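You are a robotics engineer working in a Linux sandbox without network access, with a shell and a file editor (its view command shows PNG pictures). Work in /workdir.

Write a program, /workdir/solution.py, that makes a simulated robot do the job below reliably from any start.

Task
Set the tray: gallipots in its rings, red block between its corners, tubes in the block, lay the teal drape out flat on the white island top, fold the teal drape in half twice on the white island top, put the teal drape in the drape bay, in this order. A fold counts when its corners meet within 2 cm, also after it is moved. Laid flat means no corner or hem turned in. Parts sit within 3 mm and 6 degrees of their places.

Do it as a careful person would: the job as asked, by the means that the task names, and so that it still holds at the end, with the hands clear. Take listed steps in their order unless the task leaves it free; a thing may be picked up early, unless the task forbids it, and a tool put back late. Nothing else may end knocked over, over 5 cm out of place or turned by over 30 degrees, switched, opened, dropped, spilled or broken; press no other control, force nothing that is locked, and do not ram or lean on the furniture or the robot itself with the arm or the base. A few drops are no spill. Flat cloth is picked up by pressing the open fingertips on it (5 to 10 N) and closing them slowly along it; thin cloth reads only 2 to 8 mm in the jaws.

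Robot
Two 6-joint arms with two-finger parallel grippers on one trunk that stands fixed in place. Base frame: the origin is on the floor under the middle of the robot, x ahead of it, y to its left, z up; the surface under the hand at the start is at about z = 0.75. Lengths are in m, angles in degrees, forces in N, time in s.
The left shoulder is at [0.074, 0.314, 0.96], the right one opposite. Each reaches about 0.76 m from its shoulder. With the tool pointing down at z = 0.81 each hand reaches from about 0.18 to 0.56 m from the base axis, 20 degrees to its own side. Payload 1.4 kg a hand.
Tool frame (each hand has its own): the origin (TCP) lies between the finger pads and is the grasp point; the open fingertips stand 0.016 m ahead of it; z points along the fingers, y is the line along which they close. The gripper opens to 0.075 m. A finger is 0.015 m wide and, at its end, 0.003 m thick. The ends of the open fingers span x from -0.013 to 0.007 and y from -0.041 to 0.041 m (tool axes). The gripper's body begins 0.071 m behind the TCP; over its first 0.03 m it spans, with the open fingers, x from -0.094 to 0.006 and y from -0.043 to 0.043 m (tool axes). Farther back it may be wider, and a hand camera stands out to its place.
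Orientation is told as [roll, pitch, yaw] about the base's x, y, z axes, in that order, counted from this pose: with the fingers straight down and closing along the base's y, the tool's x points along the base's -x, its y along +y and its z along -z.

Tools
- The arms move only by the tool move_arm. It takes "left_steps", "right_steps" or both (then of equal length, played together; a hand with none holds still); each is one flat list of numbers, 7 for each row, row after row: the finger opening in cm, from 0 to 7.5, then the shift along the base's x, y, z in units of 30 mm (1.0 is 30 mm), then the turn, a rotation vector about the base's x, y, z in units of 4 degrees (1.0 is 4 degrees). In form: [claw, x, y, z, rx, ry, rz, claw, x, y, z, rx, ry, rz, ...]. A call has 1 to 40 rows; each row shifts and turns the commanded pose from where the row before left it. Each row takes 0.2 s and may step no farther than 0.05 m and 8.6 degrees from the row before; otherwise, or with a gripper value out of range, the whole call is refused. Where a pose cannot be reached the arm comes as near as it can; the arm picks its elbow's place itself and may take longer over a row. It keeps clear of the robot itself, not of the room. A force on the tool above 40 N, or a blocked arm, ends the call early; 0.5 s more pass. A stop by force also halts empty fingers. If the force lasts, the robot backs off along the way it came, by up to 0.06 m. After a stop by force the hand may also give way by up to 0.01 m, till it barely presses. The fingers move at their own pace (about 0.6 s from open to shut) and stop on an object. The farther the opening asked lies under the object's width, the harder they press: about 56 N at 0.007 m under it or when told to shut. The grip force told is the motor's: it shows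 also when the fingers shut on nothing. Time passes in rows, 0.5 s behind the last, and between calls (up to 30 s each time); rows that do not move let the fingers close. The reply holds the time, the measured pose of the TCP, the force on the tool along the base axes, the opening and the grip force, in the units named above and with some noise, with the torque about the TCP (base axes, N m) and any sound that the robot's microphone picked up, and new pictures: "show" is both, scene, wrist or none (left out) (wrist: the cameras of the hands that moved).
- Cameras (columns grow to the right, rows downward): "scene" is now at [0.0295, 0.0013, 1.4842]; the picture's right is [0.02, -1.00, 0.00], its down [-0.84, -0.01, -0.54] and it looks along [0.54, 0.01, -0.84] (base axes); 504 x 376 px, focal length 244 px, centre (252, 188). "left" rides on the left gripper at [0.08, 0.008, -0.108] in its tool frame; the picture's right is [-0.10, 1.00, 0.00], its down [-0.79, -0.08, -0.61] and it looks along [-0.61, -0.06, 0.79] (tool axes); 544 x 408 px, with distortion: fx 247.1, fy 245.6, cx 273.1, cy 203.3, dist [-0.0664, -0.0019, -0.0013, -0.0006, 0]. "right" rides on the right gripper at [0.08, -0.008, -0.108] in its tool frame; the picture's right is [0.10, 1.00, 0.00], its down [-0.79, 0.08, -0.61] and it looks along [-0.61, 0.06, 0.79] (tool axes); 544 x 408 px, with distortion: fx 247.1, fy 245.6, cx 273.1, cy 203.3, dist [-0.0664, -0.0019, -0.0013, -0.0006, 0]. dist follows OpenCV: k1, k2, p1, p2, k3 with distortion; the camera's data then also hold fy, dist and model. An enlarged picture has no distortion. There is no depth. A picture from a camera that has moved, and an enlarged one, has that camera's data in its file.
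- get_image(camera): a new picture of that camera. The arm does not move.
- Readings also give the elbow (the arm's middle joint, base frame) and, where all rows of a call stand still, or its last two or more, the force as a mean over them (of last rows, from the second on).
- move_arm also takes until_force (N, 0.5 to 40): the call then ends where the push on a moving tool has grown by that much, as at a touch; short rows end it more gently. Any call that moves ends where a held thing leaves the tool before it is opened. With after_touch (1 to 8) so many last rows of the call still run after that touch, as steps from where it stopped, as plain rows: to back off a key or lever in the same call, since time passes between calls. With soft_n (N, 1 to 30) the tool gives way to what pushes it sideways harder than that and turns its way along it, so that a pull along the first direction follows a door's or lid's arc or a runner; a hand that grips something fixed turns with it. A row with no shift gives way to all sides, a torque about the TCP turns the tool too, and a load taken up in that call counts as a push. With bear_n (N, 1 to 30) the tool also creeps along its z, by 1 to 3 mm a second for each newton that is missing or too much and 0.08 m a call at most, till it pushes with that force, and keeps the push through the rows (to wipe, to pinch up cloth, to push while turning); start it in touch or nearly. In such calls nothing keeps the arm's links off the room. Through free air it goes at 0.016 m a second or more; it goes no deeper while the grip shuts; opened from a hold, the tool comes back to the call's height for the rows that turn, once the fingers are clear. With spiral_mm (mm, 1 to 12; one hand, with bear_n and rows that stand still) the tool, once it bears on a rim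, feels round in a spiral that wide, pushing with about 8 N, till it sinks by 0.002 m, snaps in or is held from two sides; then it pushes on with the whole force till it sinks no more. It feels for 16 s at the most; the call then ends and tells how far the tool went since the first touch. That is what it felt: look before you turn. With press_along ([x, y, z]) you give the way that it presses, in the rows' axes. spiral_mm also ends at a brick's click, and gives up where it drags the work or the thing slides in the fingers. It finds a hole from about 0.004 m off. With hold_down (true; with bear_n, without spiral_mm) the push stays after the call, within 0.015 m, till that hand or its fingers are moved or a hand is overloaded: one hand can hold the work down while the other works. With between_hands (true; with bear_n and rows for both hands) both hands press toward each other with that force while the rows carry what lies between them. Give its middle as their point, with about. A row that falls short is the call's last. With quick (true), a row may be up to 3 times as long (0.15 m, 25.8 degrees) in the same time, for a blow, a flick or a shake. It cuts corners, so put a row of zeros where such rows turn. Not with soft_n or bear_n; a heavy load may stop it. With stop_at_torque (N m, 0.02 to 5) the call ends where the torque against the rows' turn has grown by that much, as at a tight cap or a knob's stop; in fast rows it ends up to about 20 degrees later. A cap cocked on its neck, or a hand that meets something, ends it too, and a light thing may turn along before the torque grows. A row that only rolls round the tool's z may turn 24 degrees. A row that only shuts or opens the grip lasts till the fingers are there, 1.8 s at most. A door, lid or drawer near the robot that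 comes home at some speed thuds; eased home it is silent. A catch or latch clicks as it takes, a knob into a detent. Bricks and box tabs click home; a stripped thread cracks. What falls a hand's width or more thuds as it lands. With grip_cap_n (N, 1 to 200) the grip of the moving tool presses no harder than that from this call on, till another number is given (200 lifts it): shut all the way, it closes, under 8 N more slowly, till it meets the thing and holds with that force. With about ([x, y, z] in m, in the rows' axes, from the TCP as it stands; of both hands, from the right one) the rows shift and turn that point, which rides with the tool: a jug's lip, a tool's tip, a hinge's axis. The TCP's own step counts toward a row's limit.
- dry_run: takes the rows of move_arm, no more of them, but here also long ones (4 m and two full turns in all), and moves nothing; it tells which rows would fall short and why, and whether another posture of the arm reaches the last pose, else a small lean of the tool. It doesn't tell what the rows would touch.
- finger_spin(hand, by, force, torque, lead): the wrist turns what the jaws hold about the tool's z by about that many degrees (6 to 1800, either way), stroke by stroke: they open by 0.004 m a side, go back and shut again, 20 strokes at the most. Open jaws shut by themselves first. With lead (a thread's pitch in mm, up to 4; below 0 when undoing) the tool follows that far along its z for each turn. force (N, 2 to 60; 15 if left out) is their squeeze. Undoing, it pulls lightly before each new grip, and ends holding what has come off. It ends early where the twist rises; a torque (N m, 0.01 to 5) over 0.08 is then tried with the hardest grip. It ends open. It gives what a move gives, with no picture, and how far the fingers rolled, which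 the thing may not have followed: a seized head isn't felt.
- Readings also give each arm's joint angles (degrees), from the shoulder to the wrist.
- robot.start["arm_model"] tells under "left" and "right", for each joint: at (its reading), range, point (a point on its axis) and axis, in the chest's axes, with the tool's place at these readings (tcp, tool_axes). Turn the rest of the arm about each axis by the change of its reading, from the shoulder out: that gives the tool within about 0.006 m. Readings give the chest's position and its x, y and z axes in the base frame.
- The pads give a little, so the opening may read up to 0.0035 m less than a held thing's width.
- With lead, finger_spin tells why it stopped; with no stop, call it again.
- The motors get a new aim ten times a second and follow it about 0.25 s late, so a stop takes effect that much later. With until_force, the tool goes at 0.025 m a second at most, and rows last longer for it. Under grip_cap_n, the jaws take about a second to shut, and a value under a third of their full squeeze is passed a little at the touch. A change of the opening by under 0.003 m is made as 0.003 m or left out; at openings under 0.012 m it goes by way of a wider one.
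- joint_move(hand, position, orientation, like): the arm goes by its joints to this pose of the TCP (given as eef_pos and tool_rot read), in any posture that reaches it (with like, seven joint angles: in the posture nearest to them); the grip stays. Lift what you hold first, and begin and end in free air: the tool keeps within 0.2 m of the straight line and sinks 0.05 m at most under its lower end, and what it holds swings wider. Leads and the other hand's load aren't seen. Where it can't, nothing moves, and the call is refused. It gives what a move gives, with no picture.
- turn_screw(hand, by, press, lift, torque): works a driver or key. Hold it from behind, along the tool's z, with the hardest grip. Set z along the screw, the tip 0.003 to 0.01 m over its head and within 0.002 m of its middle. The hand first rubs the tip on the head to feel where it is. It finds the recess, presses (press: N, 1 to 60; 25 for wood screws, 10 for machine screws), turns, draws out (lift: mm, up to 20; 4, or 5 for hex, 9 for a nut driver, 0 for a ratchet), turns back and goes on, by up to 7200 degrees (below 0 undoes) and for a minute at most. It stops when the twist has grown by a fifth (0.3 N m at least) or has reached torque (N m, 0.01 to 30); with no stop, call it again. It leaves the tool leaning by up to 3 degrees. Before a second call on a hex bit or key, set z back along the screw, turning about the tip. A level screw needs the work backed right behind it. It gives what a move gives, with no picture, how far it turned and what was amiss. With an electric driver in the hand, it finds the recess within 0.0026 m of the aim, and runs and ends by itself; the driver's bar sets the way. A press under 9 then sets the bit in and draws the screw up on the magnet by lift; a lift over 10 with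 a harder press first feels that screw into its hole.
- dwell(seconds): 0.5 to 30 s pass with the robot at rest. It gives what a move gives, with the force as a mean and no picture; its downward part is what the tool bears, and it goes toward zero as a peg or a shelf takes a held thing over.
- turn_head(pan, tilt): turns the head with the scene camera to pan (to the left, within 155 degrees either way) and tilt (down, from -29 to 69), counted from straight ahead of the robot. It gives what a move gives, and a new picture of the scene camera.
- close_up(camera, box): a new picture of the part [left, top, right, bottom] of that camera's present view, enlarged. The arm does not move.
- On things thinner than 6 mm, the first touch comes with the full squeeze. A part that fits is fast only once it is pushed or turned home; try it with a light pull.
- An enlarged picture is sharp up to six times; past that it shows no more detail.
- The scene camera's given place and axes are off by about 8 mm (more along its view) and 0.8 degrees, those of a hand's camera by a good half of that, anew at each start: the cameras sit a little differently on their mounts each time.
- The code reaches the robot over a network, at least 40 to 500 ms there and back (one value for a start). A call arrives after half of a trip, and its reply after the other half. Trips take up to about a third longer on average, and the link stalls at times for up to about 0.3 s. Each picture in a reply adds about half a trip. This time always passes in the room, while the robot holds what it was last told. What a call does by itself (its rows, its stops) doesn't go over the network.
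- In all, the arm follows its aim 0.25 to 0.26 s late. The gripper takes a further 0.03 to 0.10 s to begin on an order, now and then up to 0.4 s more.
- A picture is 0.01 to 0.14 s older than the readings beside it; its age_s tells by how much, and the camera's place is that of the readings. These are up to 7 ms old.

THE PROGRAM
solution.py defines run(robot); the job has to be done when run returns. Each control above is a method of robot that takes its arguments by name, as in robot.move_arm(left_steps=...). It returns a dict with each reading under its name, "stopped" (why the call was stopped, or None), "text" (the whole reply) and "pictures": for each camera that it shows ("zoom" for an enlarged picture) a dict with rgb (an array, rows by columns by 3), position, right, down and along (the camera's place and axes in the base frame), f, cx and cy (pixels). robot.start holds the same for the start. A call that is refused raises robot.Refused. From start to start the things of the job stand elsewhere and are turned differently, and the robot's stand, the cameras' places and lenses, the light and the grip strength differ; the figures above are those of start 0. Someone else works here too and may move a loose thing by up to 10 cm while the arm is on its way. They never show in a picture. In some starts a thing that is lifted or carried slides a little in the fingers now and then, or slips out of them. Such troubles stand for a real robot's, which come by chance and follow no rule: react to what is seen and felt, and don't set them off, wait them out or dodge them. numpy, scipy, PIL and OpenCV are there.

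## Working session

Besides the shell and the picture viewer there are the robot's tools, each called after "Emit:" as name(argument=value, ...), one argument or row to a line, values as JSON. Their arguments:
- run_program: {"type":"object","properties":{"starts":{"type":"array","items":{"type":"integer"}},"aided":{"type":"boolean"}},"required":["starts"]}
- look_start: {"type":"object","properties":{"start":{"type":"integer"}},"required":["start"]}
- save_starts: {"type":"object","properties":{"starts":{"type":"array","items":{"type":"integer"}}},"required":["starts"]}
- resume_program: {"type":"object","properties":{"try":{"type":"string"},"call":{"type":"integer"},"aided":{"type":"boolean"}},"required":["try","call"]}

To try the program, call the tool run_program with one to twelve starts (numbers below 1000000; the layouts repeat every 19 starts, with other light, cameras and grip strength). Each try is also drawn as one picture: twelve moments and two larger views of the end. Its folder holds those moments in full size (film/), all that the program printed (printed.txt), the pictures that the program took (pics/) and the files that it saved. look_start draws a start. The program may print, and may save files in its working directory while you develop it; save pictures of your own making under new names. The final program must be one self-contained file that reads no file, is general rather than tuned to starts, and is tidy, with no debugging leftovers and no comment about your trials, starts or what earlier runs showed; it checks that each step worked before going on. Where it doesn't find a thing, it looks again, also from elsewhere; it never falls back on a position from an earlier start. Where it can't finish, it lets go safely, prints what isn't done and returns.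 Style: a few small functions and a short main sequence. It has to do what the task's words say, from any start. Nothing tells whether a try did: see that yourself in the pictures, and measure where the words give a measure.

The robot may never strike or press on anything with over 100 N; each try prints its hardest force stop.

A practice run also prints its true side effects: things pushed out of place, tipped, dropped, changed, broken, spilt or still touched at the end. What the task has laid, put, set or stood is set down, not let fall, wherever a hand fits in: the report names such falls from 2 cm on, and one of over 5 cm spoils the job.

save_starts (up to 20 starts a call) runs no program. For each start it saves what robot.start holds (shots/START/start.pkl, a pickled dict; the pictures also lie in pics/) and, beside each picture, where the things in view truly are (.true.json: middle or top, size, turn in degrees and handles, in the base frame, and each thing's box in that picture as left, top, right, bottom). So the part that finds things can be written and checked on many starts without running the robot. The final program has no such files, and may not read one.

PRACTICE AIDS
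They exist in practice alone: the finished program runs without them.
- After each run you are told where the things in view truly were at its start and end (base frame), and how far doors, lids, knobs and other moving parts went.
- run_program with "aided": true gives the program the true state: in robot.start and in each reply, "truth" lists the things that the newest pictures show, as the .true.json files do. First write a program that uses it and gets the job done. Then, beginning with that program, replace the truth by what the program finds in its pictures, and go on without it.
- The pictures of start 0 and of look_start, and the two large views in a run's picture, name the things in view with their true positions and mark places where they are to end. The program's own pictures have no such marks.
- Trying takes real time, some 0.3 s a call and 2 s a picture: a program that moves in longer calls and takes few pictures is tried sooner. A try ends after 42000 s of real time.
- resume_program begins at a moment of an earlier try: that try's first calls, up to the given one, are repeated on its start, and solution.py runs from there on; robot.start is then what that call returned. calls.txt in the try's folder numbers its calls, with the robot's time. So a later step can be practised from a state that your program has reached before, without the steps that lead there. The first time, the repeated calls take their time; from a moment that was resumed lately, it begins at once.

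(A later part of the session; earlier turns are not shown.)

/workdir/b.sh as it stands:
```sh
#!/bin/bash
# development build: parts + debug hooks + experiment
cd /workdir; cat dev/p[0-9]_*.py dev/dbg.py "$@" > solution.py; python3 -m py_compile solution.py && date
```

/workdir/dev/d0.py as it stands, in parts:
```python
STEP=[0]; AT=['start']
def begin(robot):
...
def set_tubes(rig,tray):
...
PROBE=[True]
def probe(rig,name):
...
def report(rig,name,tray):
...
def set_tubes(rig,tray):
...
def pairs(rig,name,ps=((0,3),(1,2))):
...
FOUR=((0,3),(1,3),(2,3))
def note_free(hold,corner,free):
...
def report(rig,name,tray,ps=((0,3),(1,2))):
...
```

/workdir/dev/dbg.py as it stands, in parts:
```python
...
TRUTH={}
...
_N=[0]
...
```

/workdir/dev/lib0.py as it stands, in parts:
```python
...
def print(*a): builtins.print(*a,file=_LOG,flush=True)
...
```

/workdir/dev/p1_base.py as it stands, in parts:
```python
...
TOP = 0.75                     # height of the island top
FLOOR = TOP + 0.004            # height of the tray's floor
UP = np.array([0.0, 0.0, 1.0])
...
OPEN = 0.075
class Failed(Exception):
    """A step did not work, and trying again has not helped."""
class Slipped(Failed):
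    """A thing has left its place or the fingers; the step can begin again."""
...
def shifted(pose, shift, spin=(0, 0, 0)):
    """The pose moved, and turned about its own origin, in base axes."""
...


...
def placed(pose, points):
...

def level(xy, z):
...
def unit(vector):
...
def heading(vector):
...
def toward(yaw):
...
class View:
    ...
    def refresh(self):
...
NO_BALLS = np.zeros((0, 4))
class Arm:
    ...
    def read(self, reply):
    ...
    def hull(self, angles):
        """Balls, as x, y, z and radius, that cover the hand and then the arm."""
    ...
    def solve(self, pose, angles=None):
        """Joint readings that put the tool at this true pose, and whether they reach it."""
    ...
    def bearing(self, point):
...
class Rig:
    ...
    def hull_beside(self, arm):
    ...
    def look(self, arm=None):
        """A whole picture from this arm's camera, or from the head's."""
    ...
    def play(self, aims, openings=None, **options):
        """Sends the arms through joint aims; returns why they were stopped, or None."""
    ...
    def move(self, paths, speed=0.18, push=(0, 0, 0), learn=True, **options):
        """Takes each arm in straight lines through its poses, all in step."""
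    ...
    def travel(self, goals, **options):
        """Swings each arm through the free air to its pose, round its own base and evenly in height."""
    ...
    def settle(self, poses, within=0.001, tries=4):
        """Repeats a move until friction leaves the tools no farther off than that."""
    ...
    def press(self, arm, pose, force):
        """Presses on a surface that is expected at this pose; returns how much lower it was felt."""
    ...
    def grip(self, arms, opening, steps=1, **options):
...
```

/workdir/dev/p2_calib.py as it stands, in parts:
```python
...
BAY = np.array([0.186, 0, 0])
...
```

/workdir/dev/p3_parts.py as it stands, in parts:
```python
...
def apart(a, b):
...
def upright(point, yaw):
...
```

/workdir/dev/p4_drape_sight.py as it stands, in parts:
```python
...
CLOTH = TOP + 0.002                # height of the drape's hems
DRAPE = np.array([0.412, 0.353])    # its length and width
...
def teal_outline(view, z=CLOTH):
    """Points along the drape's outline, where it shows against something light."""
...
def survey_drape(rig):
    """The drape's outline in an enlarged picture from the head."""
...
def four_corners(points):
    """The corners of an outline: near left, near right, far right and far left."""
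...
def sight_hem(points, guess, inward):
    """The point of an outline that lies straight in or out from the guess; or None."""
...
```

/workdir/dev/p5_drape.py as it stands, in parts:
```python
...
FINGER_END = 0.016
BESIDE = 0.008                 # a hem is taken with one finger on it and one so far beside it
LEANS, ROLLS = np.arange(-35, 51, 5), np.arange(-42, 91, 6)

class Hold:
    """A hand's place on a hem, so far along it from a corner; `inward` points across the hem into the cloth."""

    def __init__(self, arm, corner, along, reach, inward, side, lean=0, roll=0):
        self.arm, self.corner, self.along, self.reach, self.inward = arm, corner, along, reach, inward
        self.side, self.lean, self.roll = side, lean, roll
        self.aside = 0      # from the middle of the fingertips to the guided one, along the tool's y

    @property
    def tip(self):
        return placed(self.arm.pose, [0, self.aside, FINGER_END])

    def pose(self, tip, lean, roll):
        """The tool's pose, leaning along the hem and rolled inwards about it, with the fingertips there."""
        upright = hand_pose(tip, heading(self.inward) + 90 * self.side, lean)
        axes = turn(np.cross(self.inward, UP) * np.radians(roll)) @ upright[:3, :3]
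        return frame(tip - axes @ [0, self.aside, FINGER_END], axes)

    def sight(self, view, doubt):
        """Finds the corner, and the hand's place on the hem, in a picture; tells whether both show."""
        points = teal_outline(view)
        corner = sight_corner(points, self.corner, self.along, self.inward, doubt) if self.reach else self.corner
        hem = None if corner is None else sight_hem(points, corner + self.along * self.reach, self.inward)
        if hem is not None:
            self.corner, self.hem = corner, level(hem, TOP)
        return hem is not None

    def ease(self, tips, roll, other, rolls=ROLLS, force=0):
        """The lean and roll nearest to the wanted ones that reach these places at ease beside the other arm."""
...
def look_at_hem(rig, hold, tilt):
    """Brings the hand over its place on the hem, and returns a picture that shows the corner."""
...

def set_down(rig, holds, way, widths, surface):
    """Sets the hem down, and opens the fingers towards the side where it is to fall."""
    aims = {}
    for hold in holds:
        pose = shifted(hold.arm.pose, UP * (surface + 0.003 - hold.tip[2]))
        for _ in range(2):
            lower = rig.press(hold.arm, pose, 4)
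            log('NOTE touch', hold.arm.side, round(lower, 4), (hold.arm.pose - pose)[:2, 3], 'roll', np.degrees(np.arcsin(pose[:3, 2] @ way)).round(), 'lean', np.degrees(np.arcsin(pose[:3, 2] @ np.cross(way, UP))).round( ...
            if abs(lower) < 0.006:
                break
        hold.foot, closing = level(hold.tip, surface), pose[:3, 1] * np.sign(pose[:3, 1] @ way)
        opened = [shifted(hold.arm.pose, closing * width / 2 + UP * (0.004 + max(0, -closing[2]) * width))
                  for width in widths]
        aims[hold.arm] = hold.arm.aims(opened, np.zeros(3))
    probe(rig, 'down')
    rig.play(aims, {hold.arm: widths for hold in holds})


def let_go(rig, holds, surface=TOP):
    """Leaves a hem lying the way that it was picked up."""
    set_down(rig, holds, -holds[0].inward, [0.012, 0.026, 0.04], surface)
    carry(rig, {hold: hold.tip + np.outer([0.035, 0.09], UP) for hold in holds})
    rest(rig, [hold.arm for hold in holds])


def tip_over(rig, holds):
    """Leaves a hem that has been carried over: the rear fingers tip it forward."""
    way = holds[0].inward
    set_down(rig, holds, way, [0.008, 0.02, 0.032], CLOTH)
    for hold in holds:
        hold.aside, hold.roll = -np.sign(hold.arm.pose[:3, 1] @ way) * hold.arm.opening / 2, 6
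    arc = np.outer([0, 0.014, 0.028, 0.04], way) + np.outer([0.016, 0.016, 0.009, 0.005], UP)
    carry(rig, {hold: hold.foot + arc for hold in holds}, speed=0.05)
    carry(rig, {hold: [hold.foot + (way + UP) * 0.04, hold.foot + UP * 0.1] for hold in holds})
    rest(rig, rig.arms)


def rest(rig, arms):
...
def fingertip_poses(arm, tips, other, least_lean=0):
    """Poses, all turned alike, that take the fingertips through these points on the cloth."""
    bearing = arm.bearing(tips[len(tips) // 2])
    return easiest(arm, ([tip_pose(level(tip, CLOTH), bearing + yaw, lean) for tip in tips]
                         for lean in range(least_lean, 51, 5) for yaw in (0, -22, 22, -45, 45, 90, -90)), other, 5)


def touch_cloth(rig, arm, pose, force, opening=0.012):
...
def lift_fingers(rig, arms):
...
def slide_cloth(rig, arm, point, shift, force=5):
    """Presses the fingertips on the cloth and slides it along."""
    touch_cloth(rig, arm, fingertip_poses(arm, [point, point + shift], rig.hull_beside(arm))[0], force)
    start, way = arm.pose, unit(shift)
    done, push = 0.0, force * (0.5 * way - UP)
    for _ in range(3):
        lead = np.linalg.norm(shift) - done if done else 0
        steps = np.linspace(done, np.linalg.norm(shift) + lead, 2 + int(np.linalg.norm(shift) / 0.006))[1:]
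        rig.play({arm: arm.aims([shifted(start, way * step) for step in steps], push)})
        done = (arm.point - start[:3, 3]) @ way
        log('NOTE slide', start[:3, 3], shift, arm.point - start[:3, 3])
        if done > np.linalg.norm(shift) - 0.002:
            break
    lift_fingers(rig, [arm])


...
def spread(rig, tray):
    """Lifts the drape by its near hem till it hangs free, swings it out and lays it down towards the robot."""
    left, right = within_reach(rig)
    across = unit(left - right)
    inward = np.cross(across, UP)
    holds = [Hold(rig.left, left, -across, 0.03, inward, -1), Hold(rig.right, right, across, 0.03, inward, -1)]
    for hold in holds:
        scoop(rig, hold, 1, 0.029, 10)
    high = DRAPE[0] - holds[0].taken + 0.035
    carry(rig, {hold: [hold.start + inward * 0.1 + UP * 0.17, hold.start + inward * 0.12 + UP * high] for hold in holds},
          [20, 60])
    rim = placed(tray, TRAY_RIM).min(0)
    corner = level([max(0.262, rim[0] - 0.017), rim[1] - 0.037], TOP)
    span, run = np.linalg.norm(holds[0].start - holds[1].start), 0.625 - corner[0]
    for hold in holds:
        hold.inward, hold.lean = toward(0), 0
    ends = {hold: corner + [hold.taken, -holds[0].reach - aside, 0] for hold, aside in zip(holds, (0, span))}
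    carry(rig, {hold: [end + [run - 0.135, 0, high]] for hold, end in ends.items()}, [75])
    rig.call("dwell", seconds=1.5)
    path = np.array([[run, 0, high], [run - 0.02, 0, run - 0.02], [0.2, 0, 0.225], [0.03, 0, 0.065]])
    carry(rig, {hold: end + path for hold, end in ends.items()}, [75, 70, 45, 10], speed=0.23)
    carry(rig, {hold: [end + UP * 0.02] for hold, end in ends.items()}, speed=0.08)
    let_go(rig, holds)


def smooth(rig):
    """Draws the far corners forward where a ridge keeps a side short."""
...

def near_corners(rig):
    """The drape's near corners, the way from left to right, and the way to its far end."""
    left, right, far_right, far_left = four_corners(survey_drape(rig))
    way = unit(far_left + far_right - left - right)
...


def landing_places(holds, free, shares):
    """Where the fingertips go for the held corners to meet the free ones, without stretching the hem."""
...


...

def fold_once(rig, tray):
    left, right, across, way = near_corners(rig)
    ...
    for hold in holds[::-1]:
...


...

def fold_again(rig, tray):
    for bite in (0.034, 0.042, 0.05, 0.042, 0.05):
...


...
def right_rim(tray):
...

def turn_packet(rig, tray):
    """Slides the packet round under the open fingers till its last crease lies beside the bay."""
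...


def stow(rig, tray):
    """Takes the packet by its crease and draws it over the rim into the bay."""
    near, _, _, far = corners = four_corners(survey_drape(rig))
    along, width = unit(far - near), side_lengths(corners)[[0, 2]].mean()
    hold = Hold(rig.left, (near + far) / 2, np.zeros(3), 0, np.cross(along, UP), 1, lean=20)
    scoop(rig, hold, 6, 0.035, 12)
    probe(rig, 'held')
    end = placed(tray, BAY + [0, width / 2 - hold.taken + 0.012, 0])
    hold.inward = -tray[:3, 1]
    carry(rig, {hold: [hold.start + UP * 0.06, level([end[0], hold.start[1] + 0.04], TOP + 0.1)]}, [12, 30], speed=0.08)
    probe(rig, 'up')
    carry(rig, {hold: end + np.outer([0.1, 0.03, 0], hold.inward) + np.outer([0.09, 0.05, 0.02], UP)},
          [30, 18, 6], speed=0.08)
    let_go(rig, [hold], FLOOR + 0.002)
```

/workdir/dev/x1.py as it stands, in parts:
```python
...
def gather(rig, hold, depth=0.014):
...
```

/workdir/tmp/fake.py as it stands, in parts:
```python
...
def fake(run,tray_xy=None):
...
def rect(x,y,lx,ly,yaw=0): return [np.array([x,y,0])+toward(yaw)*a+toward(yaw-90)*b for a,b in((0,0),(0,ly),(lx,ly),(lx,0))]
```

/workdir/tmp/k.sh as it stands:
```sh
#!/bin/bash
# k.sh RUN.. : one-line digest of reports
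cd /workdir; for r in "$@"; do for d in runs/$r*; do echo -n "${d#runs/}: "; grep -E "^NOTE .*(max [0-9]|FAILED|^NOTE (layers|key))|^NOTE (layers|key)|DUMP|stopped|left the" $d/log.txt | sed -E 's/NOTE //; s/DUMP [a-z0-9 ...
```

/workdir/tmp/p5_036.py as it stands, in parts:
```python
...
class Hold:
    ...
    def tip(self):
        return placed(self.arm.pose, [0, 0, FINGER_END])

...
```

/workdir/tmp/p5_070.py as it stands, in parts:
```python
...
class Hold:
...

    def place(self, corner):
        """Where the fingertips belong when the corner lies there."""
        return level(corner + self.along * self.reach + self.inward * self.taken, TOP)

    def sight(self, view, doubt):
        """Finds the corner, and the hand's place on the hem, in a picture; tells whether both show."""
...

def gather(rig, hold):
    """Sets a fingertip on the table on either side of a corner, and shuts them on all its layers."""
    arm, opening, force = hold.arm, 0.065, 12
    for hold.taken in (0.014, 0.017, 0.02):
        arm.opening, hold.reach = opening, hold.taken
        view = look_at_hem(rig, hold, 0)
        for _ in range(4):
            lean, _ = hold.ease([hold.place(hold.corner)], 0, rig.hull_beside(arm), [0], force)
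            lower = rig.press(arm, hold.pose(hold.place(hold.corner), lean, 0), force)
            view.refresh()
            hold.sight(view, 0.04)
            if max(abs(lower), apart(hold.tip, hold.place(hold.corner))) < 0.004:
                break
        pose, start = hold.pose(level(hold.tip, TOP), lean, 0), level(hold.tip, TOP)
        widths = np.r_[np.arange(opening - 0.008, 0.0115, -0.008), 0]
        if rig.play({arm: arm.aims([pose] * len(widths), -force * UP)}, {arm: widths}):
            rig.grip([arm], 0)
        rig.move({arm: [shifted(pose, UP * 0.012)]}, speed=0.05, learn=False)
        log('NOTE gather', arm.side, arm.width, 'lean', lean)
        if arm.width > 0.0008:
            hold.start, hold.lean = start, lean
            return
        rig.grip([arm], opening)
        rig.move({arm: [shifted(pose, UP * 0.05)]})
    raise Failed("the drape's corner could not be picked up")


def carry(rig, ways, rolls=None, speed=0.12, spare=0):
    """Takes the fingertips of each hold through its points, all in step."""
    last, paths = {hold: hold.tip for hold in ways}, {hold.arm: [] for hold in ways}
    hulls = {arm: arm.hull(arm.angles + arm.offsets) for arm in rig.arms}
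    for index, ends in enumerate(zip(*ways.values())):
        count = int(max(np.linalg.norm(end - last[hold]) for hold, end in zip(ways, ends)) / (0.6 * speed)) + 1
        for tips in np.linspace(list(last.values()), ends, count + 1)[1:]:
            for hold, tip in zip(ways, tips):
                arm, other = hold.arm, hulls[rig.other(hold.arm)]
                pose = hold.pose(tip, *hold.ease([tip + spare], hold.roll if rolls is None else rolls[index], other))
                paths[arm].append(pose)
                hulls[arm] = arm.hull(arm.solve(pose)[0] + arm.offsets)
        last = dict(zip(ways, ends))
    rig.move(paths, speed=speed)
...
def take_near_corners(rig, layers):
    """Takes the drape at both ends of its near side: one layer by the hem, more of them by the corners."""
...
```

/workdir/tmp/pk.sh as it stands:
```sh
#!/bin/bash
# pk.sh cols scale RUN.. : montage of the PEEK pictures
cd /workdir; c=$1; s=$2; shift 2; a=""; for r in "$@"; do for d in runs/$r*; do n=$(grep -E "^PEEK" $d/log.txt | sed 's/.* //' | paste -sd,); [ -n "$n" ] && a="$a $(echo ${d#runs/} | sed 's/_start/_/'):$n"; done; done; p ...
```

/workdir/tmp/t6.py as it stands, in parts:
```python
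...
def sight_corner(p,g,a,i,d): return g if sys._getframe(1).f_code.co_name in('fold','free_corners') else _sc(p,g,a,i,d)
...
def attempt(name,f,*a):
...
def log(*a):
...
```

View /workdir/tmp/m.png

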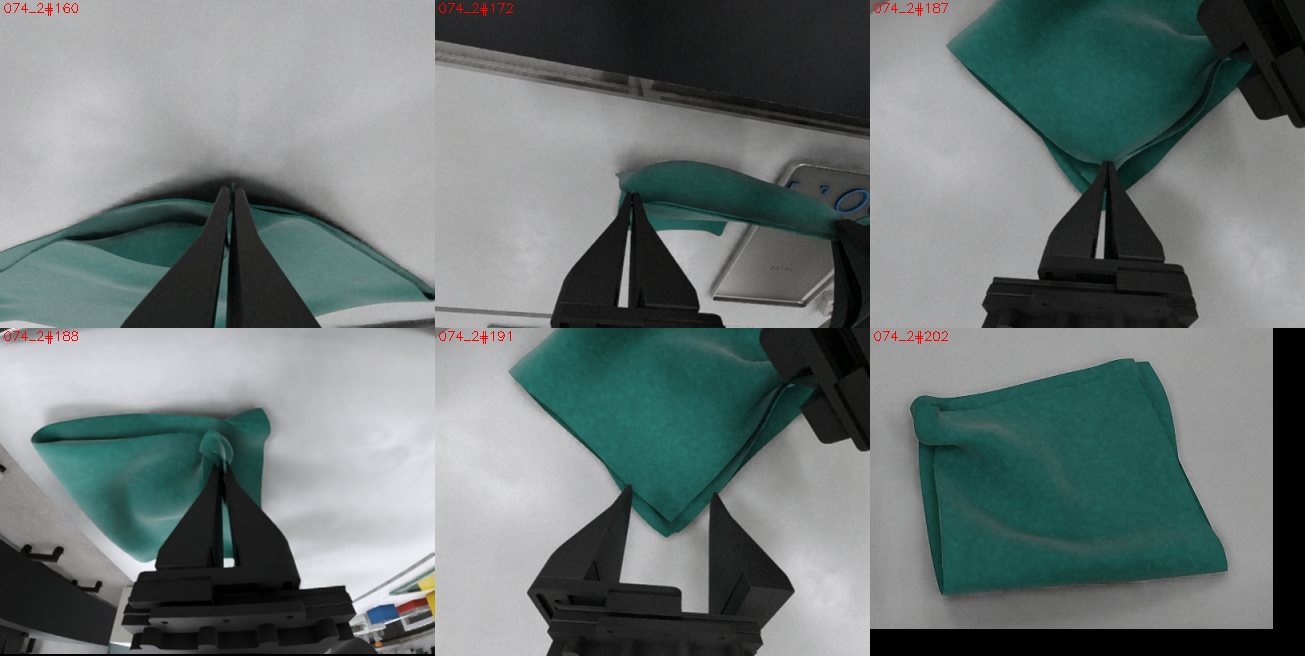

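```bash
cd /workdir; grep -E "^(DRAPE|NOTE (free|clear))" runs/074_start2/log.txt | cut -c1-130 | tail -22; grep -n "def rest_pose" -A4 dev/p2_calib.py; cat tmp/fake.py tmp/t6.py
```

```text
DRAPE [[659, -241, 754], [305, -263, 767], [304, -268, 751], [659, -234, 751]] {'top_z': 0.767, 'lies_open': 0.51}
DRAPE [[659, -241, 754], [305, -263, 767], [304, -268, 751], [659, -234, 751]] {'top_z': 0.767, 'lies_open': 0.51}
DRAPE [[651, -247, 754], [313, -255, 782], [304, -265, 764], [650, -241, 751]] {'top_z': 0.782, 'lies_open': 0.51}
NOTE clearance 0.013
DRAPE [[429, -249, 754], [229, -258, 979], [210, -259, 968], [428, -243, 751]] {'top_z': 0.982, 'lies_open': 0.29}
NOTE free right None
NOTE free left None
DRAPE [[428, -250, 754], [255, -263, 909], [235, -256, 907], [427, -243, 751]] {'top_z': 0.921, 'lies_open': 0.28}
NOTE free right None
NOTE free left (array([11.,  8.]), array([ -6., 186.]))
DRAPE [[428, -249, 754], [367, -242, 823], [352, -229, 825], [427, -243, 751]] {'top_z': 0.838, 'lies_open': 0.27}
NOTE free right (array([  9., -13.]), array([  9., -13.]))
NOTE free left (array([-1.,  3.]), array([ 42., 172.]))
DRAPE [[429, -250, 754], [394, -239, 803], [378, -226, 803], [427, -243, 751]] {'top_z': 0.814, 'lies_open': 0.26}
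DRAPE [[428, -253, 754], [404, -238, 792], [389, -224, 793], [427, -246, 751]] {'top_z': 0.793, 'lies_open': 0.24}
DRAPE [[428, -253, 754], [404, -238, 792], [389, -224, 793], [427, -246, 751]] {'top_z': 0.793, 'lies_open': 0.24}
DRAPE [[428, -253, 753], [431, -242, 753], [416, -241, 764], [427, -247, 751]] {'top_z': 0.79, 'lies_open': 0.25}
DRAPE [[428, -254, 753], [432, -241, 754], [416, -237, 763], [427, -247, 751]] {'top_z': 0.784, 'lies_open': 0.25}
197:def rest_pose(arm):
198-    side = np.sign(arm.points[0, 1])
199-    return hand_pose([0.17, side * 0.53, 0.94], side * 50)
200-
201-
# kinematics-only harness: exec() it, then rig,tray=fake('036_start14'); CL[0]= corner list
exec(open('/workdir/tmp/dev.py').read())
import time
def log(*a):
    if VERB[0]: print(*a)
VERB=[False]; CL=[None]; STAT={}
def probe(*a): pass
def dump(*a,**k): pass
class V:
    def refresh(s): pass
def outline_of(c): return np.vstack([np.linspace(a,b,200) for a,b in zip(c,np.roll(c,-1,0))])
def teal_outline(view,z=CLOTH): return outline_of(np.array([level(p,CLOTH) for p in CL[0]]))
def survey_drape(rig): return teal_outline(None)
class Fake(Rig):
    def look(s,arm=None): return V()
    def play(s,aims,openings=None,**o):
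        c=s.clearance(aims); fn=sys._getframe(1); names=[]
        while fn: names.append(fn.f_code.co_name); fn=fn.f_back
        names='<'.join(n for n in names[:5] if n not in('move','<module>'))
        if c<0.03: print('   clearance %.3f'%c,names)
        for a,L in aims.items():
            pushing=np.abs(L[-1]-a.goal).max()>0.015 if hasattr(a,'goal') else False
            for q in L:
                h=a.hull(q)[:len(HAND_BALLS)]; st=(np.abs(h[:,:3])-h[:,3:]-[.17,.44,.852]).max(1).min()
                t=a.hull(q+a.offsets); ob=ball_gap(t,a.obstacles)
                if st<0 or (ob<-0.002 and not pushing): print('   %s stand %.3f obstacle %.3f'%(a.side,st,ob),names); break
            j3=np.degrees(min(q[2] for q in L))
            if j3<38: print('   %s J3 %.0f'%(a.side,j3),names)
            a.aim=L[-1]; a.angles=a.goal.copy(); a.told=a.forward(a.angles)[0]
            if openings: a.opening=openings[a][-1]
            a.width=max(a.opening,0.002)
def fake(run,tray_xy=None):
    st=pickle.load(open(f'/workdir/runs/{run}/cal.pkl','rb'))
    rig=Fake.__new__(Fake); rig.left,rig.right=rig.arms=[mkarm(d) for d in st['arms']]
    tray=st['tray'] if tray_xy is None else tray_frame([tray_xy[0]-0.128,tray_xy[1],0])
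    rim=np.vstack([np.linspace(a,b,16) for a,b in zip(TRAY_RIM,np.roll(TRAY_RIM,1,0))])
    for a in rig.arms: a.obstacles=np.vstack([np.c_[placed(tray,rim)-UP*0.008,np.full(64,0.014)],[[*placed(tray,CORNERS+[0,s,z]),0.016] for s in(-0.015,0.015) for z in (0.072,0.05)]])
    return rig,tray
def rect(x,y,lx,ly,yaw=0): return [np.array([x,y,0])+toward(yaw)*a+toward(yaw-90)*b for a,b in((0,0),(0,ly),(lx,ly),(lx,0))]
exec(open('/workdir/tmp/fake.py').read())
Fake.call=lambda s,*a,**k: None
Fake.zoom=lambda s,*a,**k: V()
def corners(rig=None): pass
P=dict(spread=0.05,fold=0.05)
def note_free(*a): pass
_sc=sight_corner
def sight_corner(p,g,a,i,d): return g if sys._getframe(1).f_code.co_name in('fold','free_corners') else _sc(p,g,a,i,d)
def took_both_layers(rig,hold):
    carry(rig,{hold:[hold.start+UP*0.05+hold.inward*0.025]},[12],speed=0.06); return True
def attempt(name,f,*a):
    t=time.time()
    try: f(*a); print('  ',name,'ok %.1fs'%(time.time()-t),end=' ')
    except Failed as e:
        import traceback; print('  ',name,'FAILED',e,[fr.name for fr in traceback.extract_tb(e.__traceback__)][1:])
def log(*a):
    if a[0]=='NOTE press' and len(sys.argv)>1: print('     ',a[0][5:],a[1],*a[3:])
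for run,xy in (('036_start14',(.428,.08)),('036_start5',(.478,.13)),('036_start17',(.428,.23)),('036_start5',(.478,.23))):
    print('\n',run,xy); y0=xy[1]-.13
    for name,f,c in (('fold1',lambda r,t:fold(r,t,1),rect(max(.262,xy[0]-.202),y0-.037,.41,.353)),('turn',turn_strip,rect(.29,y0-.037,.205,.353)),('fold2',lambda r,t:fold(r,t,2),rect(.313,y0-.087,.353,.205)),
        ('stow',stow,rect(.29,y0-.085,.177,.205))):
        rig,tray=fake(run,xy); CL[0]=c; attempt(name,f,rig,tray)
```

```bash
cd /workdir && python3 - <<'E'
import re
s=open('dev/p5_drape.py').read()
def cut(name):
    global s
    m=re.search(rf'^def {name}\(.*?(?=^def |^# ---|^class |\Z)',s,re.S|re.M); s=s[:m.start()]+f'@@{name}@@'+s[m.end():]
def put(name,text=''):
    global s
    cut(name); s=s.replace(f'@@{name}@@',text+('\n\n' if text else ''))
s=s.replace("np.arange(-35, 51, 5), np.arange(-42, 91, 6)","np.arange(-36, 73, 6), np.arange(-42, 91, 6)")
s=s.replace('''    def __init__(self, arm, corner, along, reach, inward, side, lean=0, roll=0):
        self.arm, self.corner, self.along, self.reach, self.inward = arm, corner, along, reach, inward
        self.side, self.lean, self.roll = side, lean, roll
        self.aside = 0      # from the middle of the fingertips to the guided one, along the tool's y
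''','''    def __init__(self, arm, corner, along, reach, inward, yaw, lean=0):
        self.arm, self.corner, self.along, self.reach, self.inward = arm, corner, along, reach, inward
        self.side, self.yaw, self.lean = np.sign(yaw), yaw, lean
''').replace("[0, self.aside, FINGER_END]","[0, 0, FINGER_END]").replace("heading(self.inward) + 90 * self.side","heading(self.inward) + self.yaw")
put('set_down'); put('tip_over'); put('took_both_layers'); put('iron'); put('fold_once'); put('fold_again'); put('landing_places'); put('turn_packet'); put('near_corners')
put('carry','''def gather(rig, hold):
    """Sets a fingertip on the table on either side of a corner, and shuts them on all its layers."""
    arm, force = hold.arm, 12
    for hold.reach in hold.reach + np.array([0, 0.003, 0.006]):
        arm.opening = OPEN
        view = look_at_hem(rig, hold, 0)
        for _ in range(4):
            lean, _ = hold.ease([hold.place(hold.corner)], 0, rig.hull_beside(arm), [0], force)
            lower = rig.press(arm, hold.pose(hold.place(hold.corner), lean, 0), force)
            view.refresh()
            hold.sight(view, 0.04)
            if max(abs(lower), apart(hold.tip, hold.place(hold.corner))) < 0.004:
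                break
        pose, hold.start = hold.pose(level(hold.tip, TOP), lean, 0), level(hold.tip, TOP)
        widths = np.r_[np.arange(OPEN - 0.008, 0.0115, -0.008), 0]
        if rig.play({arm: arm.aims([pose] * len(widths), -force * UP)}, {arm: widths}):
            rig.grip([arm], 0)
        log('NOTE key gather', arm.side[0], arm.width, 'lean', lean, ((hold.tip - hold.corner) @ np.c_[hold.inward, hold.along] * 1000).round())
        rig.move({arm: [shifted(pose, UP * 0.012)]}, speed=0.05, learn=False)
        if arm.width > 0.0008:
            hold.lean = lean
            return
        rig.grip([arm], OPEN)
        rig.move({arm: [shifted(pose, UP * 0.05)]})
    raise Failed("the drape's corner could not be picked up")


def carry(rig, ways, tilts=None, speed=0.12):
    """Takes the fingertips of each hold through its points, all in step; tilts holds yaw, lean and roll for each."""
    last, paths = {hold: hold.tip for hold in ways}, {hold.arm: [] for hold in ways}
    hulls = {arm: arm.hull(arm.angles + arm.offsets) for arm in rig.arms}
    for index, ends in enumerate(zip(*ways.values())):
        count = int(max(np.linalg.norm(end - last[hold]) for hold, end in zip(ways, ends)) / (0.6 * speed)) + 1
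        for hold in ways if tilts else []:
            hold.yaw, hold.lean, hold.roll = np.multiply(tilts[index], [hold.side, 1, 1])
        for tips in np.linspace(list(last.values()), ends, count + 1)[1:]:
            for hold, tip in zip(ways, tips):
                arm, other = hold.arm, hulls[rig.other(hold.arm)]
                pose = hold.pose(tip, *hold.ease([tip], hold.roll, other))
                paths[arm].append(pose)
                hulls[arm] = arm.hull(arm.solve(pose)[0] + arm.offsets)
        last = dict(zip(ways, ends))
    rig.move(paths, speed=speed)
    if any(hold.arm.opening == 0 and hold.arm.width < 0.0008 for hold in ways):
        raise Slipped("the drape slipped out of the fingers")
''')
s=s.replace("self.side, self.yaw, self.lean = np.sign(yaw), yaw, lean","self.side, self.yaw, self.lean, self.roll = np.sign(yaw), yaw, lean, 0")
s=s.replace('''    def sight(self, view, doubt):''','''    def place(self, corner):
        """Where the fingertips belong when the corner lies there."""
        return level(corner + (self.along + self.inward) * self.reach, TOP)

    def sight(self, view, doubt):''')
put('let_go','''def let_go(rig, holds, surface=TOP):
    """Sets the held corners down, opens the fingers away from the cloth and withdraws."""
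    aims, widths = {}, [0.012, 0.026, 0.04]
    for hold in holds:
        pose = shifted(hold.arm.pose, UP * (surface + 0.003 - hold.tip[2]))
        for _ in range(2):
            if abs(rig.press(hold.arm, pose, 4)) < 0.006:
                break
        outward = -hold.inward * (abs(hold.yaw) == 90)
        aims[hold.arm] = hold.arm.aims([shifted(hold.arm.pose, outward * width / 2 + UP * 0.005) for width in widths], np.zeros(3))
    probe(rig, 'down')
    rig.play(aims, {hold.arm: widths for hold in holds})
    carry(rig, {hold: hold.tip + np.outer([0.035, 0.09], UP) for hold in holds})
    rest(rig, [hold.arm for hold in holds])
''')
s=s.replace("holds = [Hold(rig.left, left, -across, 0.03, inward, -1), Hold(rig.right, right, across, 0.03, inward, -1)]","holds = [Hold(rig.left, left, -across, P['spread'], inward, -90), Hold(rig.right, right, across, P['spread'], inward, -90)]")
s=s.replace("[20, 60])","[(90, 0, 20), (90, 0, 60)])").replace("ends.items()}, [75])","ends.items()}, [(90, 0, 75)])").replace("[75, 70, 45, 10], speed","[(90, 0, roll) for roll in (75, 70, 45, 10)], speed")
s=s.replace("carry(rig, {hold: [end + UP * 0.02] for hold, end in ends.items()}, speed=0.08)\n    let_go","carry(rig, {hold: [end + UP * 0.02] for hold, end in ends.items()}, [(90, 0, 0)], speed=0.08)\n    let_go")
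put('fold','''def take_near_corners(rig, depths):
    left, right, far_right, far_left = four_corners(survey_drape(rig))
    way = unit(far_left + far_right - left - right)
    across = np.cross(way, UP)
    holds = [Hold(rig.left, left, across, depths[0], way, -45, 42), Hold(rig.right, right, -across, depths[1], way, 45, 42)]
    for hold in holds[::-1]:
        gather(rig, hold)
    return holds


def landing_places(holds, free, shares):
    """Where the fingertips let go for the held corners to fall on the free ones, without stretching the hem."""
    ends = [hold.place(free[hold]) + hold.along * P['in'] - hold.inward * (2 * hold.reach + P['back']) for hold in holds]
    excess = max(0, apart(*ends) - apart(holds[0].start, holds[1].start) + 0.002)
    log('NOTE closer', round(excess, 4))
    return {hold: end + hold.along * excess * share for hold, end, share in zip(holds, ends, shares)}


def fold(rig, tray, length, depth, shares):
    """Lifts the near corners till the far ones are drawn within reach, and turns them over onto those."""
    holds, far = take_near_corners(rig, (depth, depth)), tray[0, 3] + 0.125
    way, near = holds[0].inward, np.mean([hold.corner[0] for hold in holds])
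    ahead, half, high = 0.235 - near, length / 2 - 0.03, length + 0.295 - far
    rise = np.outer([0, ahead, ahead, ahead + 0.02], way) + np.outer([0.06, half, high, half], UP)
    carry(rig, {hold: hold.start + hold.along * 0.003 + rise for hold in holds}, [(20, 0, 0)] + [(0, -18, 0)] * 2 + [(0, 0, 0)])
    free, seen = {hold: hold.corner + way * (far - near) for hold in holds}, set()
    for stages in ([], [(0.5, 0.7)], [(0.27, 0.5)]):
        if stages:
            carry(rig, {hold: end + half * np.array(stages) @ [-way, UP]
                        for hold, end in landing_places(holds, free, shares).items()}, speed=0.1)
        for hold in holds[::-1]:
            corner = sight_corner(teal_outline(rig.look(hold.arm)), free[hold], hold.along, -way, 0.06)
            note_free(hold, corner, free)
            if corner is not None:
                for other in set(holds) - seen - {hold}:
                    free[other] = free[other] + corner - free[hold]
                free[hold] = corner
                seen.add(hold)
    ends = landing_places(holds, free, shares)
    carry(rig, {hold: [end - way * 0.02 + UP * 0.05, end + UP * P['H']] for hold, end in ends.items()}, [(-25, -30, 0), (-45, -36, 0)], 0.08)
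    rig.settle({hold.arm: shifted(hold.arm.pose, end + UP * P['H'] - hold.tip) for hold, end in ends.items()}, 0.0015, 2)
    note_release(rig, holds, free)
    rig.grip(rig.arms, 0.06, 3)
    carry(rig, {hold: [hold.tip + UP * 0.05] for hold in holds}, [(0, 0, 0)])
    rest(rig, rig.arms)


def press_crease(rig):
    """Presses the open fingertips on the crease, all along it."""
    arm, (left, right, *_) = rig.right, four_corners(points := survey_drape(rig))
    along, length = unit(right - left), apart(left, right)
    inward, starts = np.cross(UP, along), np.add.outer([0, 0.15], [0, 0.025, 0.05]).ravel()
    for start in np.unique(np.minimum(np.r_[starts, 1], length - OPEN - 0.016)):
        spot = left + along * (start + OPEN / 2 + 0.008)
        edge = sight_hem(points, spot, inward)
        hold = Hold(arm, spot, along, 0, inward, 0)
        tip = level(spot if edge is None else edge, CLOTH) + inward * 0.008
        pose = hold.pose(tip, *hold.ease([tip], 0, rig.hull_beside(arm), [0], 8))
        arm.opening = OPEN
        rig.travel({arm: shifted(pose, UP * 0.035)})
        rig.press(arm, pose, 8)
        rig.move({arm: [shifted(pose, UP * 0.035)]}, learn=False)
    rest(rig, [arm])
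''')
put('turn_strip','''def turn_right(rig, places, spots):
    """Slides the folded drape through these places, turning it by a quarter under a fingertip of each hand."""
    corners = four_corners(survey_drape(rig))
    knots = np.vstack([[*corners.mean(0)[:2], heading([1, -1, -1, 1] @ corners) - 90], np.c_[places, [-30, -60, -93]]])
    path = np.vstack([knots[0], *(np.linspace(a, b, 4)[1:] for a, b in zip(knots, knots[1:]))])
    poses, other = {}, NO_BALLS
    for arm, spot, lean in zip(rig.arms, spots, (30, 10)):
        tips = [placed(upright(level(place, CLOTH), place[2]), [*spot, 0]) for place in path]
        first, *poses[arm] = fingertip_poses(arm, tips, other, lean)
        other = arm.hull(arm.solve(poses[arm][-1])[0] + arm.offsets)
        touch_cloth(rig, arm, first, 4, 0)
    rig.move(poses, speed=0.08, push=-4 * UP)
    lift_fingers(rig, rig.arms)
    rest(rig, rig.arms)


def turn_strip(rig, tray):
    rim = right_rim(tray)
    turn_right(rig, [(0.43, rim - 0.232), (0.47, rim - 0.21), (0.5, rim - 0.165)], [(-0.078, 0.03), (0.06, -0.125)])


def turn_packet(rig, tray):
    rim = right_rim(tray)
    turn_right(rig, [(0.4, rim - 0.165), (0.415, rim - 0.165), (0.425, rim - 0.15)], [(-0.055, 0.07), (0.04, -0.07)])
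''')
put('stow','''def stow(rig, tray):
    """Lifts the packet by its near corners, and lays it into the bay."""
    holds = take_near_corners(rig, (0.016, P['deep']))
    pairs(rig, 'held', FOUR)
    carry(rig, {hold: hold.start + np.array([[0.04, 0, 0.1], [0.14, 0, 0.25]]) for hold in holds}, [(30, 15, 0), (20, 0, 0)])
    span = apart(holds[0].start, holds[1].start) - 0.004
    ends = {hold: placed(tray, BAY + [-0.085, -hold.side * span / 2, 0]) for hold in holds}
    for hold in holds:
        hold.inward = tray[:3, 0]
    carry(rig, {hold: [end + [0.14, 0, 0.23]] for hold, end in ends.items()})
    probe(rig, 'over'); pairs(rig, 'over', FOUR)
    carry(rig, {hold: end + np.array([[0.14, 0, 0.15], [0.04, 0, 0.07], [0, 0, 0.02]]) for hold, end in ends.items()},
          [(20, 0, 0), (35, 20, 0), (45, 36, 0)], speed=0.1)
    let_go(rig, holds, FLOOR)
''')
open('dev/p5_drape.py','w').write(s.rstrip()+'\n')
d=open('dev/d0.py').read()
d=d[:d.index('P=dict(')]+'''def note_release(rig,holds,free):
    if TRUTH: corners(rig)
    log('NOTE release',[(((h.tip-free[h])*1000).round(),h.arm.pose[:3,2].round(2),free[h][:2].round(3)) for h in holds])
P=dict(spread=0.04,d1=0.012,d2=0.014,deep=0.021,H=0.03,back=0.008); P['in']=0.003
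def cloth_chain(rig,tray,last=99):
    TWO=((0,3),(1,2))
    steps=[('flat',lambda:(spread(rig,tray),smooth(rig)),((0,1),(3,2))),('fold1',lambda:fold(rig,tray,DRAPE[0],P['d1'],(0.5,0.5)),TWO),('pressed',lambda:press_crease(rig),TWO),('turned',lambda:turn_strip(rig,tray),TWO),
      ('fold2',lambda:fold(rig,tray,DRAPE[1],P['d2'],(1,0)),FOUR),('pressed2',lambda:press_crease(rig),FOUR),('turned2',lambda:turn_packet(rig,tray),FOUR),('bay',lambda:stow(rig,tray),FOUR)]
    for k in range(STEP[0],min(last,len(steps))):
        STEP[0]=k; name,f,ps=steps[k]; f(); report(rig,name,tray,ps)
        if name in ('flat','fold1','fold2','bay'): log('PEEK',_N[0])
'''
open('dev/d0.py','w').write(d)
t=open('tmp/t6.py').read()
t=t.replace("P=dict(spread=0.05,fold=0.05)","P=dict(spread=0.04,d1=0.012,d2=0.014,deep=0.021,H=0.03,back=0.008); P['in']=0.003; FOUR=0\ndef pairs(*a): pass\ndef note_release(rig,holds,free): print('     release',[h.arm.pose[:3,2].round(2) for h in holds])")
t=t.replace("if a[0]=='NOTE press' and len(sys.argv)>1: print('     ',a[0][5:],a[1],*a[3:])","if 'gather' in a[0]: print(a[1],a[4],end=' ')")
t=t[:t.index("    for name,f,c in")]+'''    far=xy[0]-.003
    for name,f,c in (('spread',spread,rect(.3,y0-.09,.21,.353)),('fold1',lambda r,t:fold(r,t,DRAPE[0],.012,(.5,.5)),rect(max(.262,xy[0]-.202),y0-.037,.41,.353)),('press',lambda r,t:press_crease(r),rect(far-.2,y0-.037,.2,.353)),('turn',turn_strip,rect(far-.205,y0-.037,.205,.353)),('fold2',lambda r,t:fold(r,t,DRAPE[1],.014,(1,0)),rect(.313,y0-.063,.353,.205)),
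        ('press',lambda r,t:press_crease(r),rect(far-.17,y0-.063,.17,.205)),('turn2',turn_packet,rect(far-.175,y0-.063,.175,.205)),('stow',stow,rect(.315,y0-.062,.205,.177))):
        rig,tray=fake(run,xy); CL[0]=c; attempt(name,f,rig,tray)
'''
open('tmp/t6.py','w').write(t)
E
cat > dev/e28.py <<'E'
@guarded
def run(robot):
    PROBE[0]=False
    rig,tray=begin(robot); set_tubes(rig,tray); cloth_chain(rig,tray)
E
sed -n '/^def spread/,/^def take_near/p' dev/p5_drape.py; python3 tmp/t6.py
```

```text
def spread(rig, tray):
    """Lifts the drape by its near hem till it hangs free, swings it out and lays it down towards the robot."""
    left, right = within_reach(rig)
    across = unit(left - right)
    inward = np.cross(across, UP)
    holds = [Hold(rig.left, left, -across, P['spread'], inward, -90), Hold(rig.right, right, across, P['spread'], inward, -90)]
    for hold in holds:
        scoop(rig, hold, 1, 0.029, 10)
    high = DRAPE[0] - holds[0].taken + 0.035
    carry(rig, {hold: [hold.start + inward * 0.1 + UP * 0.17, hold.start + inward * 0.12 + UP * high] for hold in holds},
          [(90, 0, 20), (90, 0, 60)])
    rim = placed(tray, TRAY_RIM).min(0)
    corner = level([max(0.262, rim[0] - 0.017), rim[1] - 0.037], TOP)
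    span, run = np.linalg.norm(holds[0].start - holds[1].start), 0.625 - corner[0]
    for hold in holds:
        hold.inward, hold.lean = toward(0), 0
    ends = {hold: corner + [hold.taken, -holds[0].reach - aside, 0] for hold, aside in zip(holds, (0, span))}
    carry(rig, {hold: [end + [run - 0.135, 0, high]] for hold, end in ends.items()}, [(90, 0, 75)])
    rig.call("dwell", seconds=1.5)
    path = np.array([[run, 0, high], [run - 0.02, 0, run - 0.02], [0.2, 0, 0.225], [0.03, 0, 0.065]])
    carry(rig, {hold: end + path for hold, end in ends.items()}, [(90, 0, roll) for roll in (75, 70, 45, 10)], speed=0.23)
    carry(rig, {hold: [end + UP * 0.02] for hold, end in ends.items()}, [(90, 0, 0)], speed=0.08)
    let_go(rig, holds)


def smooth(rig):
    """Draws the far corners forward where a ridge keeps a side short."""
    corners = four_corners(survey_drape(rig))
    for near, far, other in (corners[[0, 3, 2]], corners[[1, 2, 3]]):
        way, short = unit(far - near), DRAPE[0] - np.linalg.norm(far - near)
        if short > 0.014:
            slide_cloth(rig, rig.right, far - way * 0.06 + unit(other - far) * 0.045, way * (short - 0.006))
    rest(rig, [rig.right])


def take_near_corners(rig, depths):

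 036_start14 (0.428, 0.08)
   left J3 32 carry<spread<attempt
   spread ok 6.8s r 36 l 0      release [array([-0.24, -0.42, -0.88]), array([-0.15,  0.42, -0.9 ])]
   fold1 ok 3.7s    press ok 0.6s    turn FAILED a place is out of the left arm's reach ['turn_strip', 'turn_right', 'fingertip_poses', 'easiest']
r 42 l 36      release [array([-0.15, -0.42, -0.9 ]), array([-0.33,  0.42, -0.85])]
   fold2 ok 4.0s    press ok 0.4s    turn2 FAILED a place is out of the left arm's reach ['turn_packet', 'turn_right', 'fingertip_poses', 'easiest']
r 42 l 36    clearance 0.016 carry<stow<attempt
   clearance -0.000 carry<stow<attempt
   stow ok 10.2s 
 036_start5 (0.478, 0.13)
   spread ok 2.5s r 42 l 12      release [array([-0.15, -0.42, -0.9 ]), array([-0.15,  0.42, -0.9 ])]
   fold1 ok 1.6s    press ok 0.5s    turn ok 1.8s r 42 l 42      release [array([-0.05, -0.42, -0.91]), array([-0.24,  0.42, -0.88])]
   fold2 ok 2.1s    press ok 0.4s    turn2 ok 1.3s r 42 l 42    clearance 0.009 carry<stow<attempt
   clearance 0.004 carry<stow<attempt
   stow ok 11.4s 
 036_start17 (0.428, 0.23)
   spread ok 1.3s r 0 l 0      release [array([-0.42, -0.42, -0.81]), array([-0.33,  0.42, -0.85])]
   fold1 ok 2.8s    press ok 0.7s    turn FAILED a place is out of the left arm's reach ['turn_strip', 'turn_right', 'fingertip_poses', 'easiest']
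r 30 l 36      release [array([-0.42, -0.42, -0.81]), array([-0.42,  0.42, -0.81])]
   fold2 ok 1.7s    press ok 0.3s    turn2 FAILED a place is out of the left arm's reach ['turn_packet', 'turn_right', 'fingertip_poses', 'easiest']
r 36 l 36    clearance -0.000 carry<stow<attempt
   clearance -0.000 carry<stow<attempt
   stow ok 11.4s 
 036_start5 (0.478, 0.23)
   spread ok 1.5s r 12 l 12      release [array([-0.24, -0.42, -0.88]), array([-0.24,  0.42, -0.88])]
   fold1 ok 1.8s    press ok 0.6s    turn ok 0.6s r 42 l 42      release [array([-0.24, -0.42, -0.88]), array([-0.33,  0.42, -0.85])]
   fold2 ok 1.3s    press ok 0.3s    turn2 ok 1.0s r 42 l 42    clearance -0.002 carry<stow<attempt
   clearance -0.003 carry<stow<attempt
   stow ok 13.0s 
```

```bash
cd /workdir && python3 - <<'E'
s=open('dev/p5_drape.py').read()
s=s.replace("[(30, 15, 0), (20, 0, 0)])","[(45, 18, 0)] * 2)").replace("[(20, 0, 0), (35, 20, 0), (45, 36, 0)]","[(45, lean, 0) for lean in (18, 24, 36)]")
s=s.replace("for lean in range(least_lean, 51, 5) for yaw","for lean in np.r_[least_lean:51:5, least_lean - 5:-1:-5] for yaw")
s=s.replace("take_near_corners(rig, (depth, depth)), tray[0, 3] + 0.125","take_near_corners(rig, (depth, depth)), max(0.24, tray[0, 3] - 0.075) + length / 2")
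open('dev/p5_drape.py','w').write(s)
t=open('tmp/t6.py').read()
t=t.replace("far=xy[0]-.003","nr=max(.24,xy[0]-.203)")
import re
t=re.sub(r"far-\.\d+","nr",t)
open('tmp/t6.py','w').write(t)
E
python3 tmp/t6.py
```

```text
 036_start14 (0.428, 0.08)
   left J3 32 carry<spread<attempt
   spread ok 5.3s r 36 l 0      release [array([-0.15, -0.42, -0.9 ]), array([-0.17,  0.35, -0.92])]
   left J3 38 carry<fold<<lambda><attempt
   fold1 ok 3.1s    press ok 0.6s    turn FAILED a place is out of the left arm's reach ['turn_strip', 'turn_right', 'fingertip_poses', 'easiest']
r 42 l 36      release [array([-0.15, -0.42, -0.9 ]), array([-0.33,  0.42, -0.85])]
   fold2 ok 3.4s    press ok 0.3s    turn2 FAILED a place is out of the left arm's reach ['turn_packet', 'turn_right', 'fingertip_poses', 'easiest']
r 42 l 36    stow ok 2.7s 
 036_start5 (0.478, 0.13)
   spread ok 2.8s r 42 l 12      release [array([-0.05, -0.42, -0.91]), array([-0.05,  0.42, -0.91])]
   fold1 ok 1.9s    press ok 0.5s    turn ok 1.0s r 42 l 42      release [array([-0.15, -0.42, -0.9 ]), array([-0.33,  0.42, -0.85])]
   fold2 ok 1.8s    press ok 0.5s    turn2 FAILED a place is out of the left arm's reach ['turn_packet', 'turn_right', 'fingertip_poses', 'easiest']
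r 42 l 42    stow ok 5.1s 
 036_start17 (0.428, 0.23)
   spread ok 1.5s r 0 l 0      release [array([-0.42, -0.42, -0.81]), array([-0.24,  0.42, -0.88])]
   fold1 ok 2.5s    press ok 0.6s    turn ok 1.0s r 30 l 36      release [array([-0.42, -0.42, -0.81]), array([-0.42,  0.42, -0.81])]
   fold2 ok 1.6s    press ok 0.4s    turn2 FAILED a place is out of the left arm's reach ['turn_packet', 'turn_right', 'fingertip_poses', 'easiest']
r 36 l 36    stow ok 4.3s 
 036_start5 (0.478, 0.23)
   spread ok 1.1s r 12 l 12      release [array([-0.24, -0.42, -0.88]), array([-0.24,  0.42, -0.88])]
   fold1 ok 1.1s    press ok 0.4s    turn ok 0.6s r 42 l 42      release [array([-0.33, -0.42, -0.85]), array([-0.33,  0.42, -0.85])]
   fold2 ok 1.0s    press ok 0.3s    turn2 ok 3.0s r 42 l 42    stow ok 5.6s 
```

```bash
cd /workdir && grep -c -E "easiest|tip_pose|backed" dev/p[1-4]*.py; python3 - <<'E'
import re
s=open('dev/p5_drape.py').read()
def put(name,text=''):
    global s
    m=re.search(rf'^def {name}\(.*?(?=^def |^# ---|^class |\Z)',s,re.S|re.M); s=s[:m.start()]+text+('\n\n' if text else '')+s[m.end():]
put('easiest'); put('tip_pose'); put('fingertip_poses')
put('touch_cloth','''def touch_cloth(rig, arm, point, force, lean=0, opening=0.012, yaw=None):
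    """Presses the fingertips on the cloth, and returns the hand's place."""
    tip = level(point, CLOTH)
    hold = Hold(arm, tip, toward(90), 0, toward(0), arm.bearing(tip) if yaw is None else yaw, lean)
    pose = hold.pose(tip, *hold.ease([tip, tip + UP * 0.04], 0, rig.hull_beside(arm), [0], force))
    arm.opening = opening
    rig.travel({arm: shifted(pose, UP * 0.04)})
    for _ in range(3):
        if abs(rig.press(arm, pose, force)) < 0.004:
            break
    return hold
''')
put('lift_fingers','''def lift_fingers(rig, holds):
    carry(rig, {hold: hold.tip + np.outer([0.012, 0.045], UP) for hold in holds}, speed=0.08)
''')
s=s.replace("    touch_cloth(rig, arm, fingertip_poses(arm, [point, point + shift], rig.hull_beside(arm))[0], force)\n    start, way = arm.pose, unit(shift)","    hold = touch_cloth(rig, arm, point, force)\n    start, way = hold.tip, unit(shift)")
put('slide_cloth','''def slide_cloth(rig, arm, point, shift):
    """Presses the fingertips on the cloth and slides it along."""
    hold = touch_cloth(rig, arm, point, 5)
    end, way = hold.tip + shift, unit(shift)
    for lead in (0, 1, 1):
        short = (end - hold.tip) @ way
        if short > 0.002:
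            carry(rig, {hold: [end + way * short * lead]}, speed=0.04, push=5 * (0.5 * way - UP))
    lift_fingers(rig, [hold])
''')
put('press_crease','''def press_crease(rig):
    """Presses the open fingertips on the crease, all along it."""
    points = survey_drape(rig)
    left, right = four_corners(points)[:2]
    along, last = unit(right - left), apart(left, right) - OPEN - 0.016
    for start in np.unique(np.minimum([0, 0.025, 0.05, 0.15, 0.175, 0.2, last], last)):
        spot = left + along * (start + OPEN / 2 + 0.008)
        edge = sight_hem(points, spot, np.cross(UP, along))
        spot = (spot if edge is None else edge) + np.cross(UP, along) * 0.008
        lift_fingers(rig, [touch_cloth(rig, rig.right, spot, 8, opening=OPEN, yaw=heading(along) + 90)])
    rest(rig, [rig.right])
''')
a=s.index("    poses, other = {}, NO_BALLS\n    for arm, spot, lean in"); b=s.index("    rest(rig, rig.arms)",a)
s=s[:a]+'''    ways = {}
    for arm, spot, lean in zip(rig.arms, spots, (30, 12)):
        first, *tips = [placed(upright(level(place, CLOTH), place[2]), [*spot, 0]) for place in path]
        ways[touch_cloth(rig, arm, first, 4, lean, 0.004)] = tips
    carry(rig, ways, speed=0.08, push=-4 * UP)
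    lift_fingers(rig, ways)
'''+s[b:]
s=s.replace("def carry(rig, ways, tilts=None, speed=0.12):","def carry(rig, ways, tilts=None, speed=0.12, push=(0, 0, 0)):").replace("    rig.move(paths, speed=speed)\n","    rig.move(paths, speed=speed, push=push)\n")
open('dev/p5_drape.py','w').write(s.rstrip()+'\n')
E
python3 tmp/t6.py | sed 's/release.*//' ; ./b.sh dev/d0.py dev/e28.py
```

```text
dev/p1_base.py:0
dev/p2_calib.py:0
dev/p3_parts.py:8
dev/p4_drape_sight.py:0

 036_start14 (0.428, 0.08)
   left J3 32 carry<spread<attempt
   spread ok 5.8s r 36 l 0      
   left J3 38 carry<fold<<lambda><attempt
   fold1 ok 3.0s    press ok 1.2s    turn ok 1.3s r 42 l 36      
   fold2 ok 3.0s    press ok 0.4s    turn2 ok 1.3s r 42 l 36    stow ok 3.0s 
 036_start5 (0.478, 0.13)
   spread ok 3.2s r 42 l 12      
   fold1 ok 2.8s    press ok 0.8s    turn ok 0.7s r 42 l 42      
   fold2 ok 1.6s    press ok 0.4s    turn2 ok 1.2s r 42 l 42    stow ok 4.6s 
 036_start17 (0.428, 0.23)
   spread ok 1.2s r 0 l 0      
   fold1 ok 2.2s    press ok 0.8s    turn ok 0.7s r 30 l 36      
   fold2 ok 1.4s    press ok 0.5s    clearance 0.026 travel<touch_cloth<turn_right<turn_packet
   clearance 0.030 press<touch_cloth<turn_right<turn_packet
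   turn2 ok 0.8s r 36 l 36    stow ok 3.7s 
 036_start5 (0.478, 0.23)
   spread ok 1.2s r 12 l 12      
   fold1 ok 1.3s    press ok 0.6s    turn ok 0.6s r 42 l 42      
   fold2 ok 1.1s    press ok 0.4s    turn2 ok 0.7s r 42 l 42    stow ok 5.2s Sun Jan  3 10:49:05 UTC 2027
```

```bash
cd /workdir && grep -n -o -E "easiest|tip_pose|def backed" dev/p3_parts.py
```

```text
187:def backed
215:easiest
257:easiest
```

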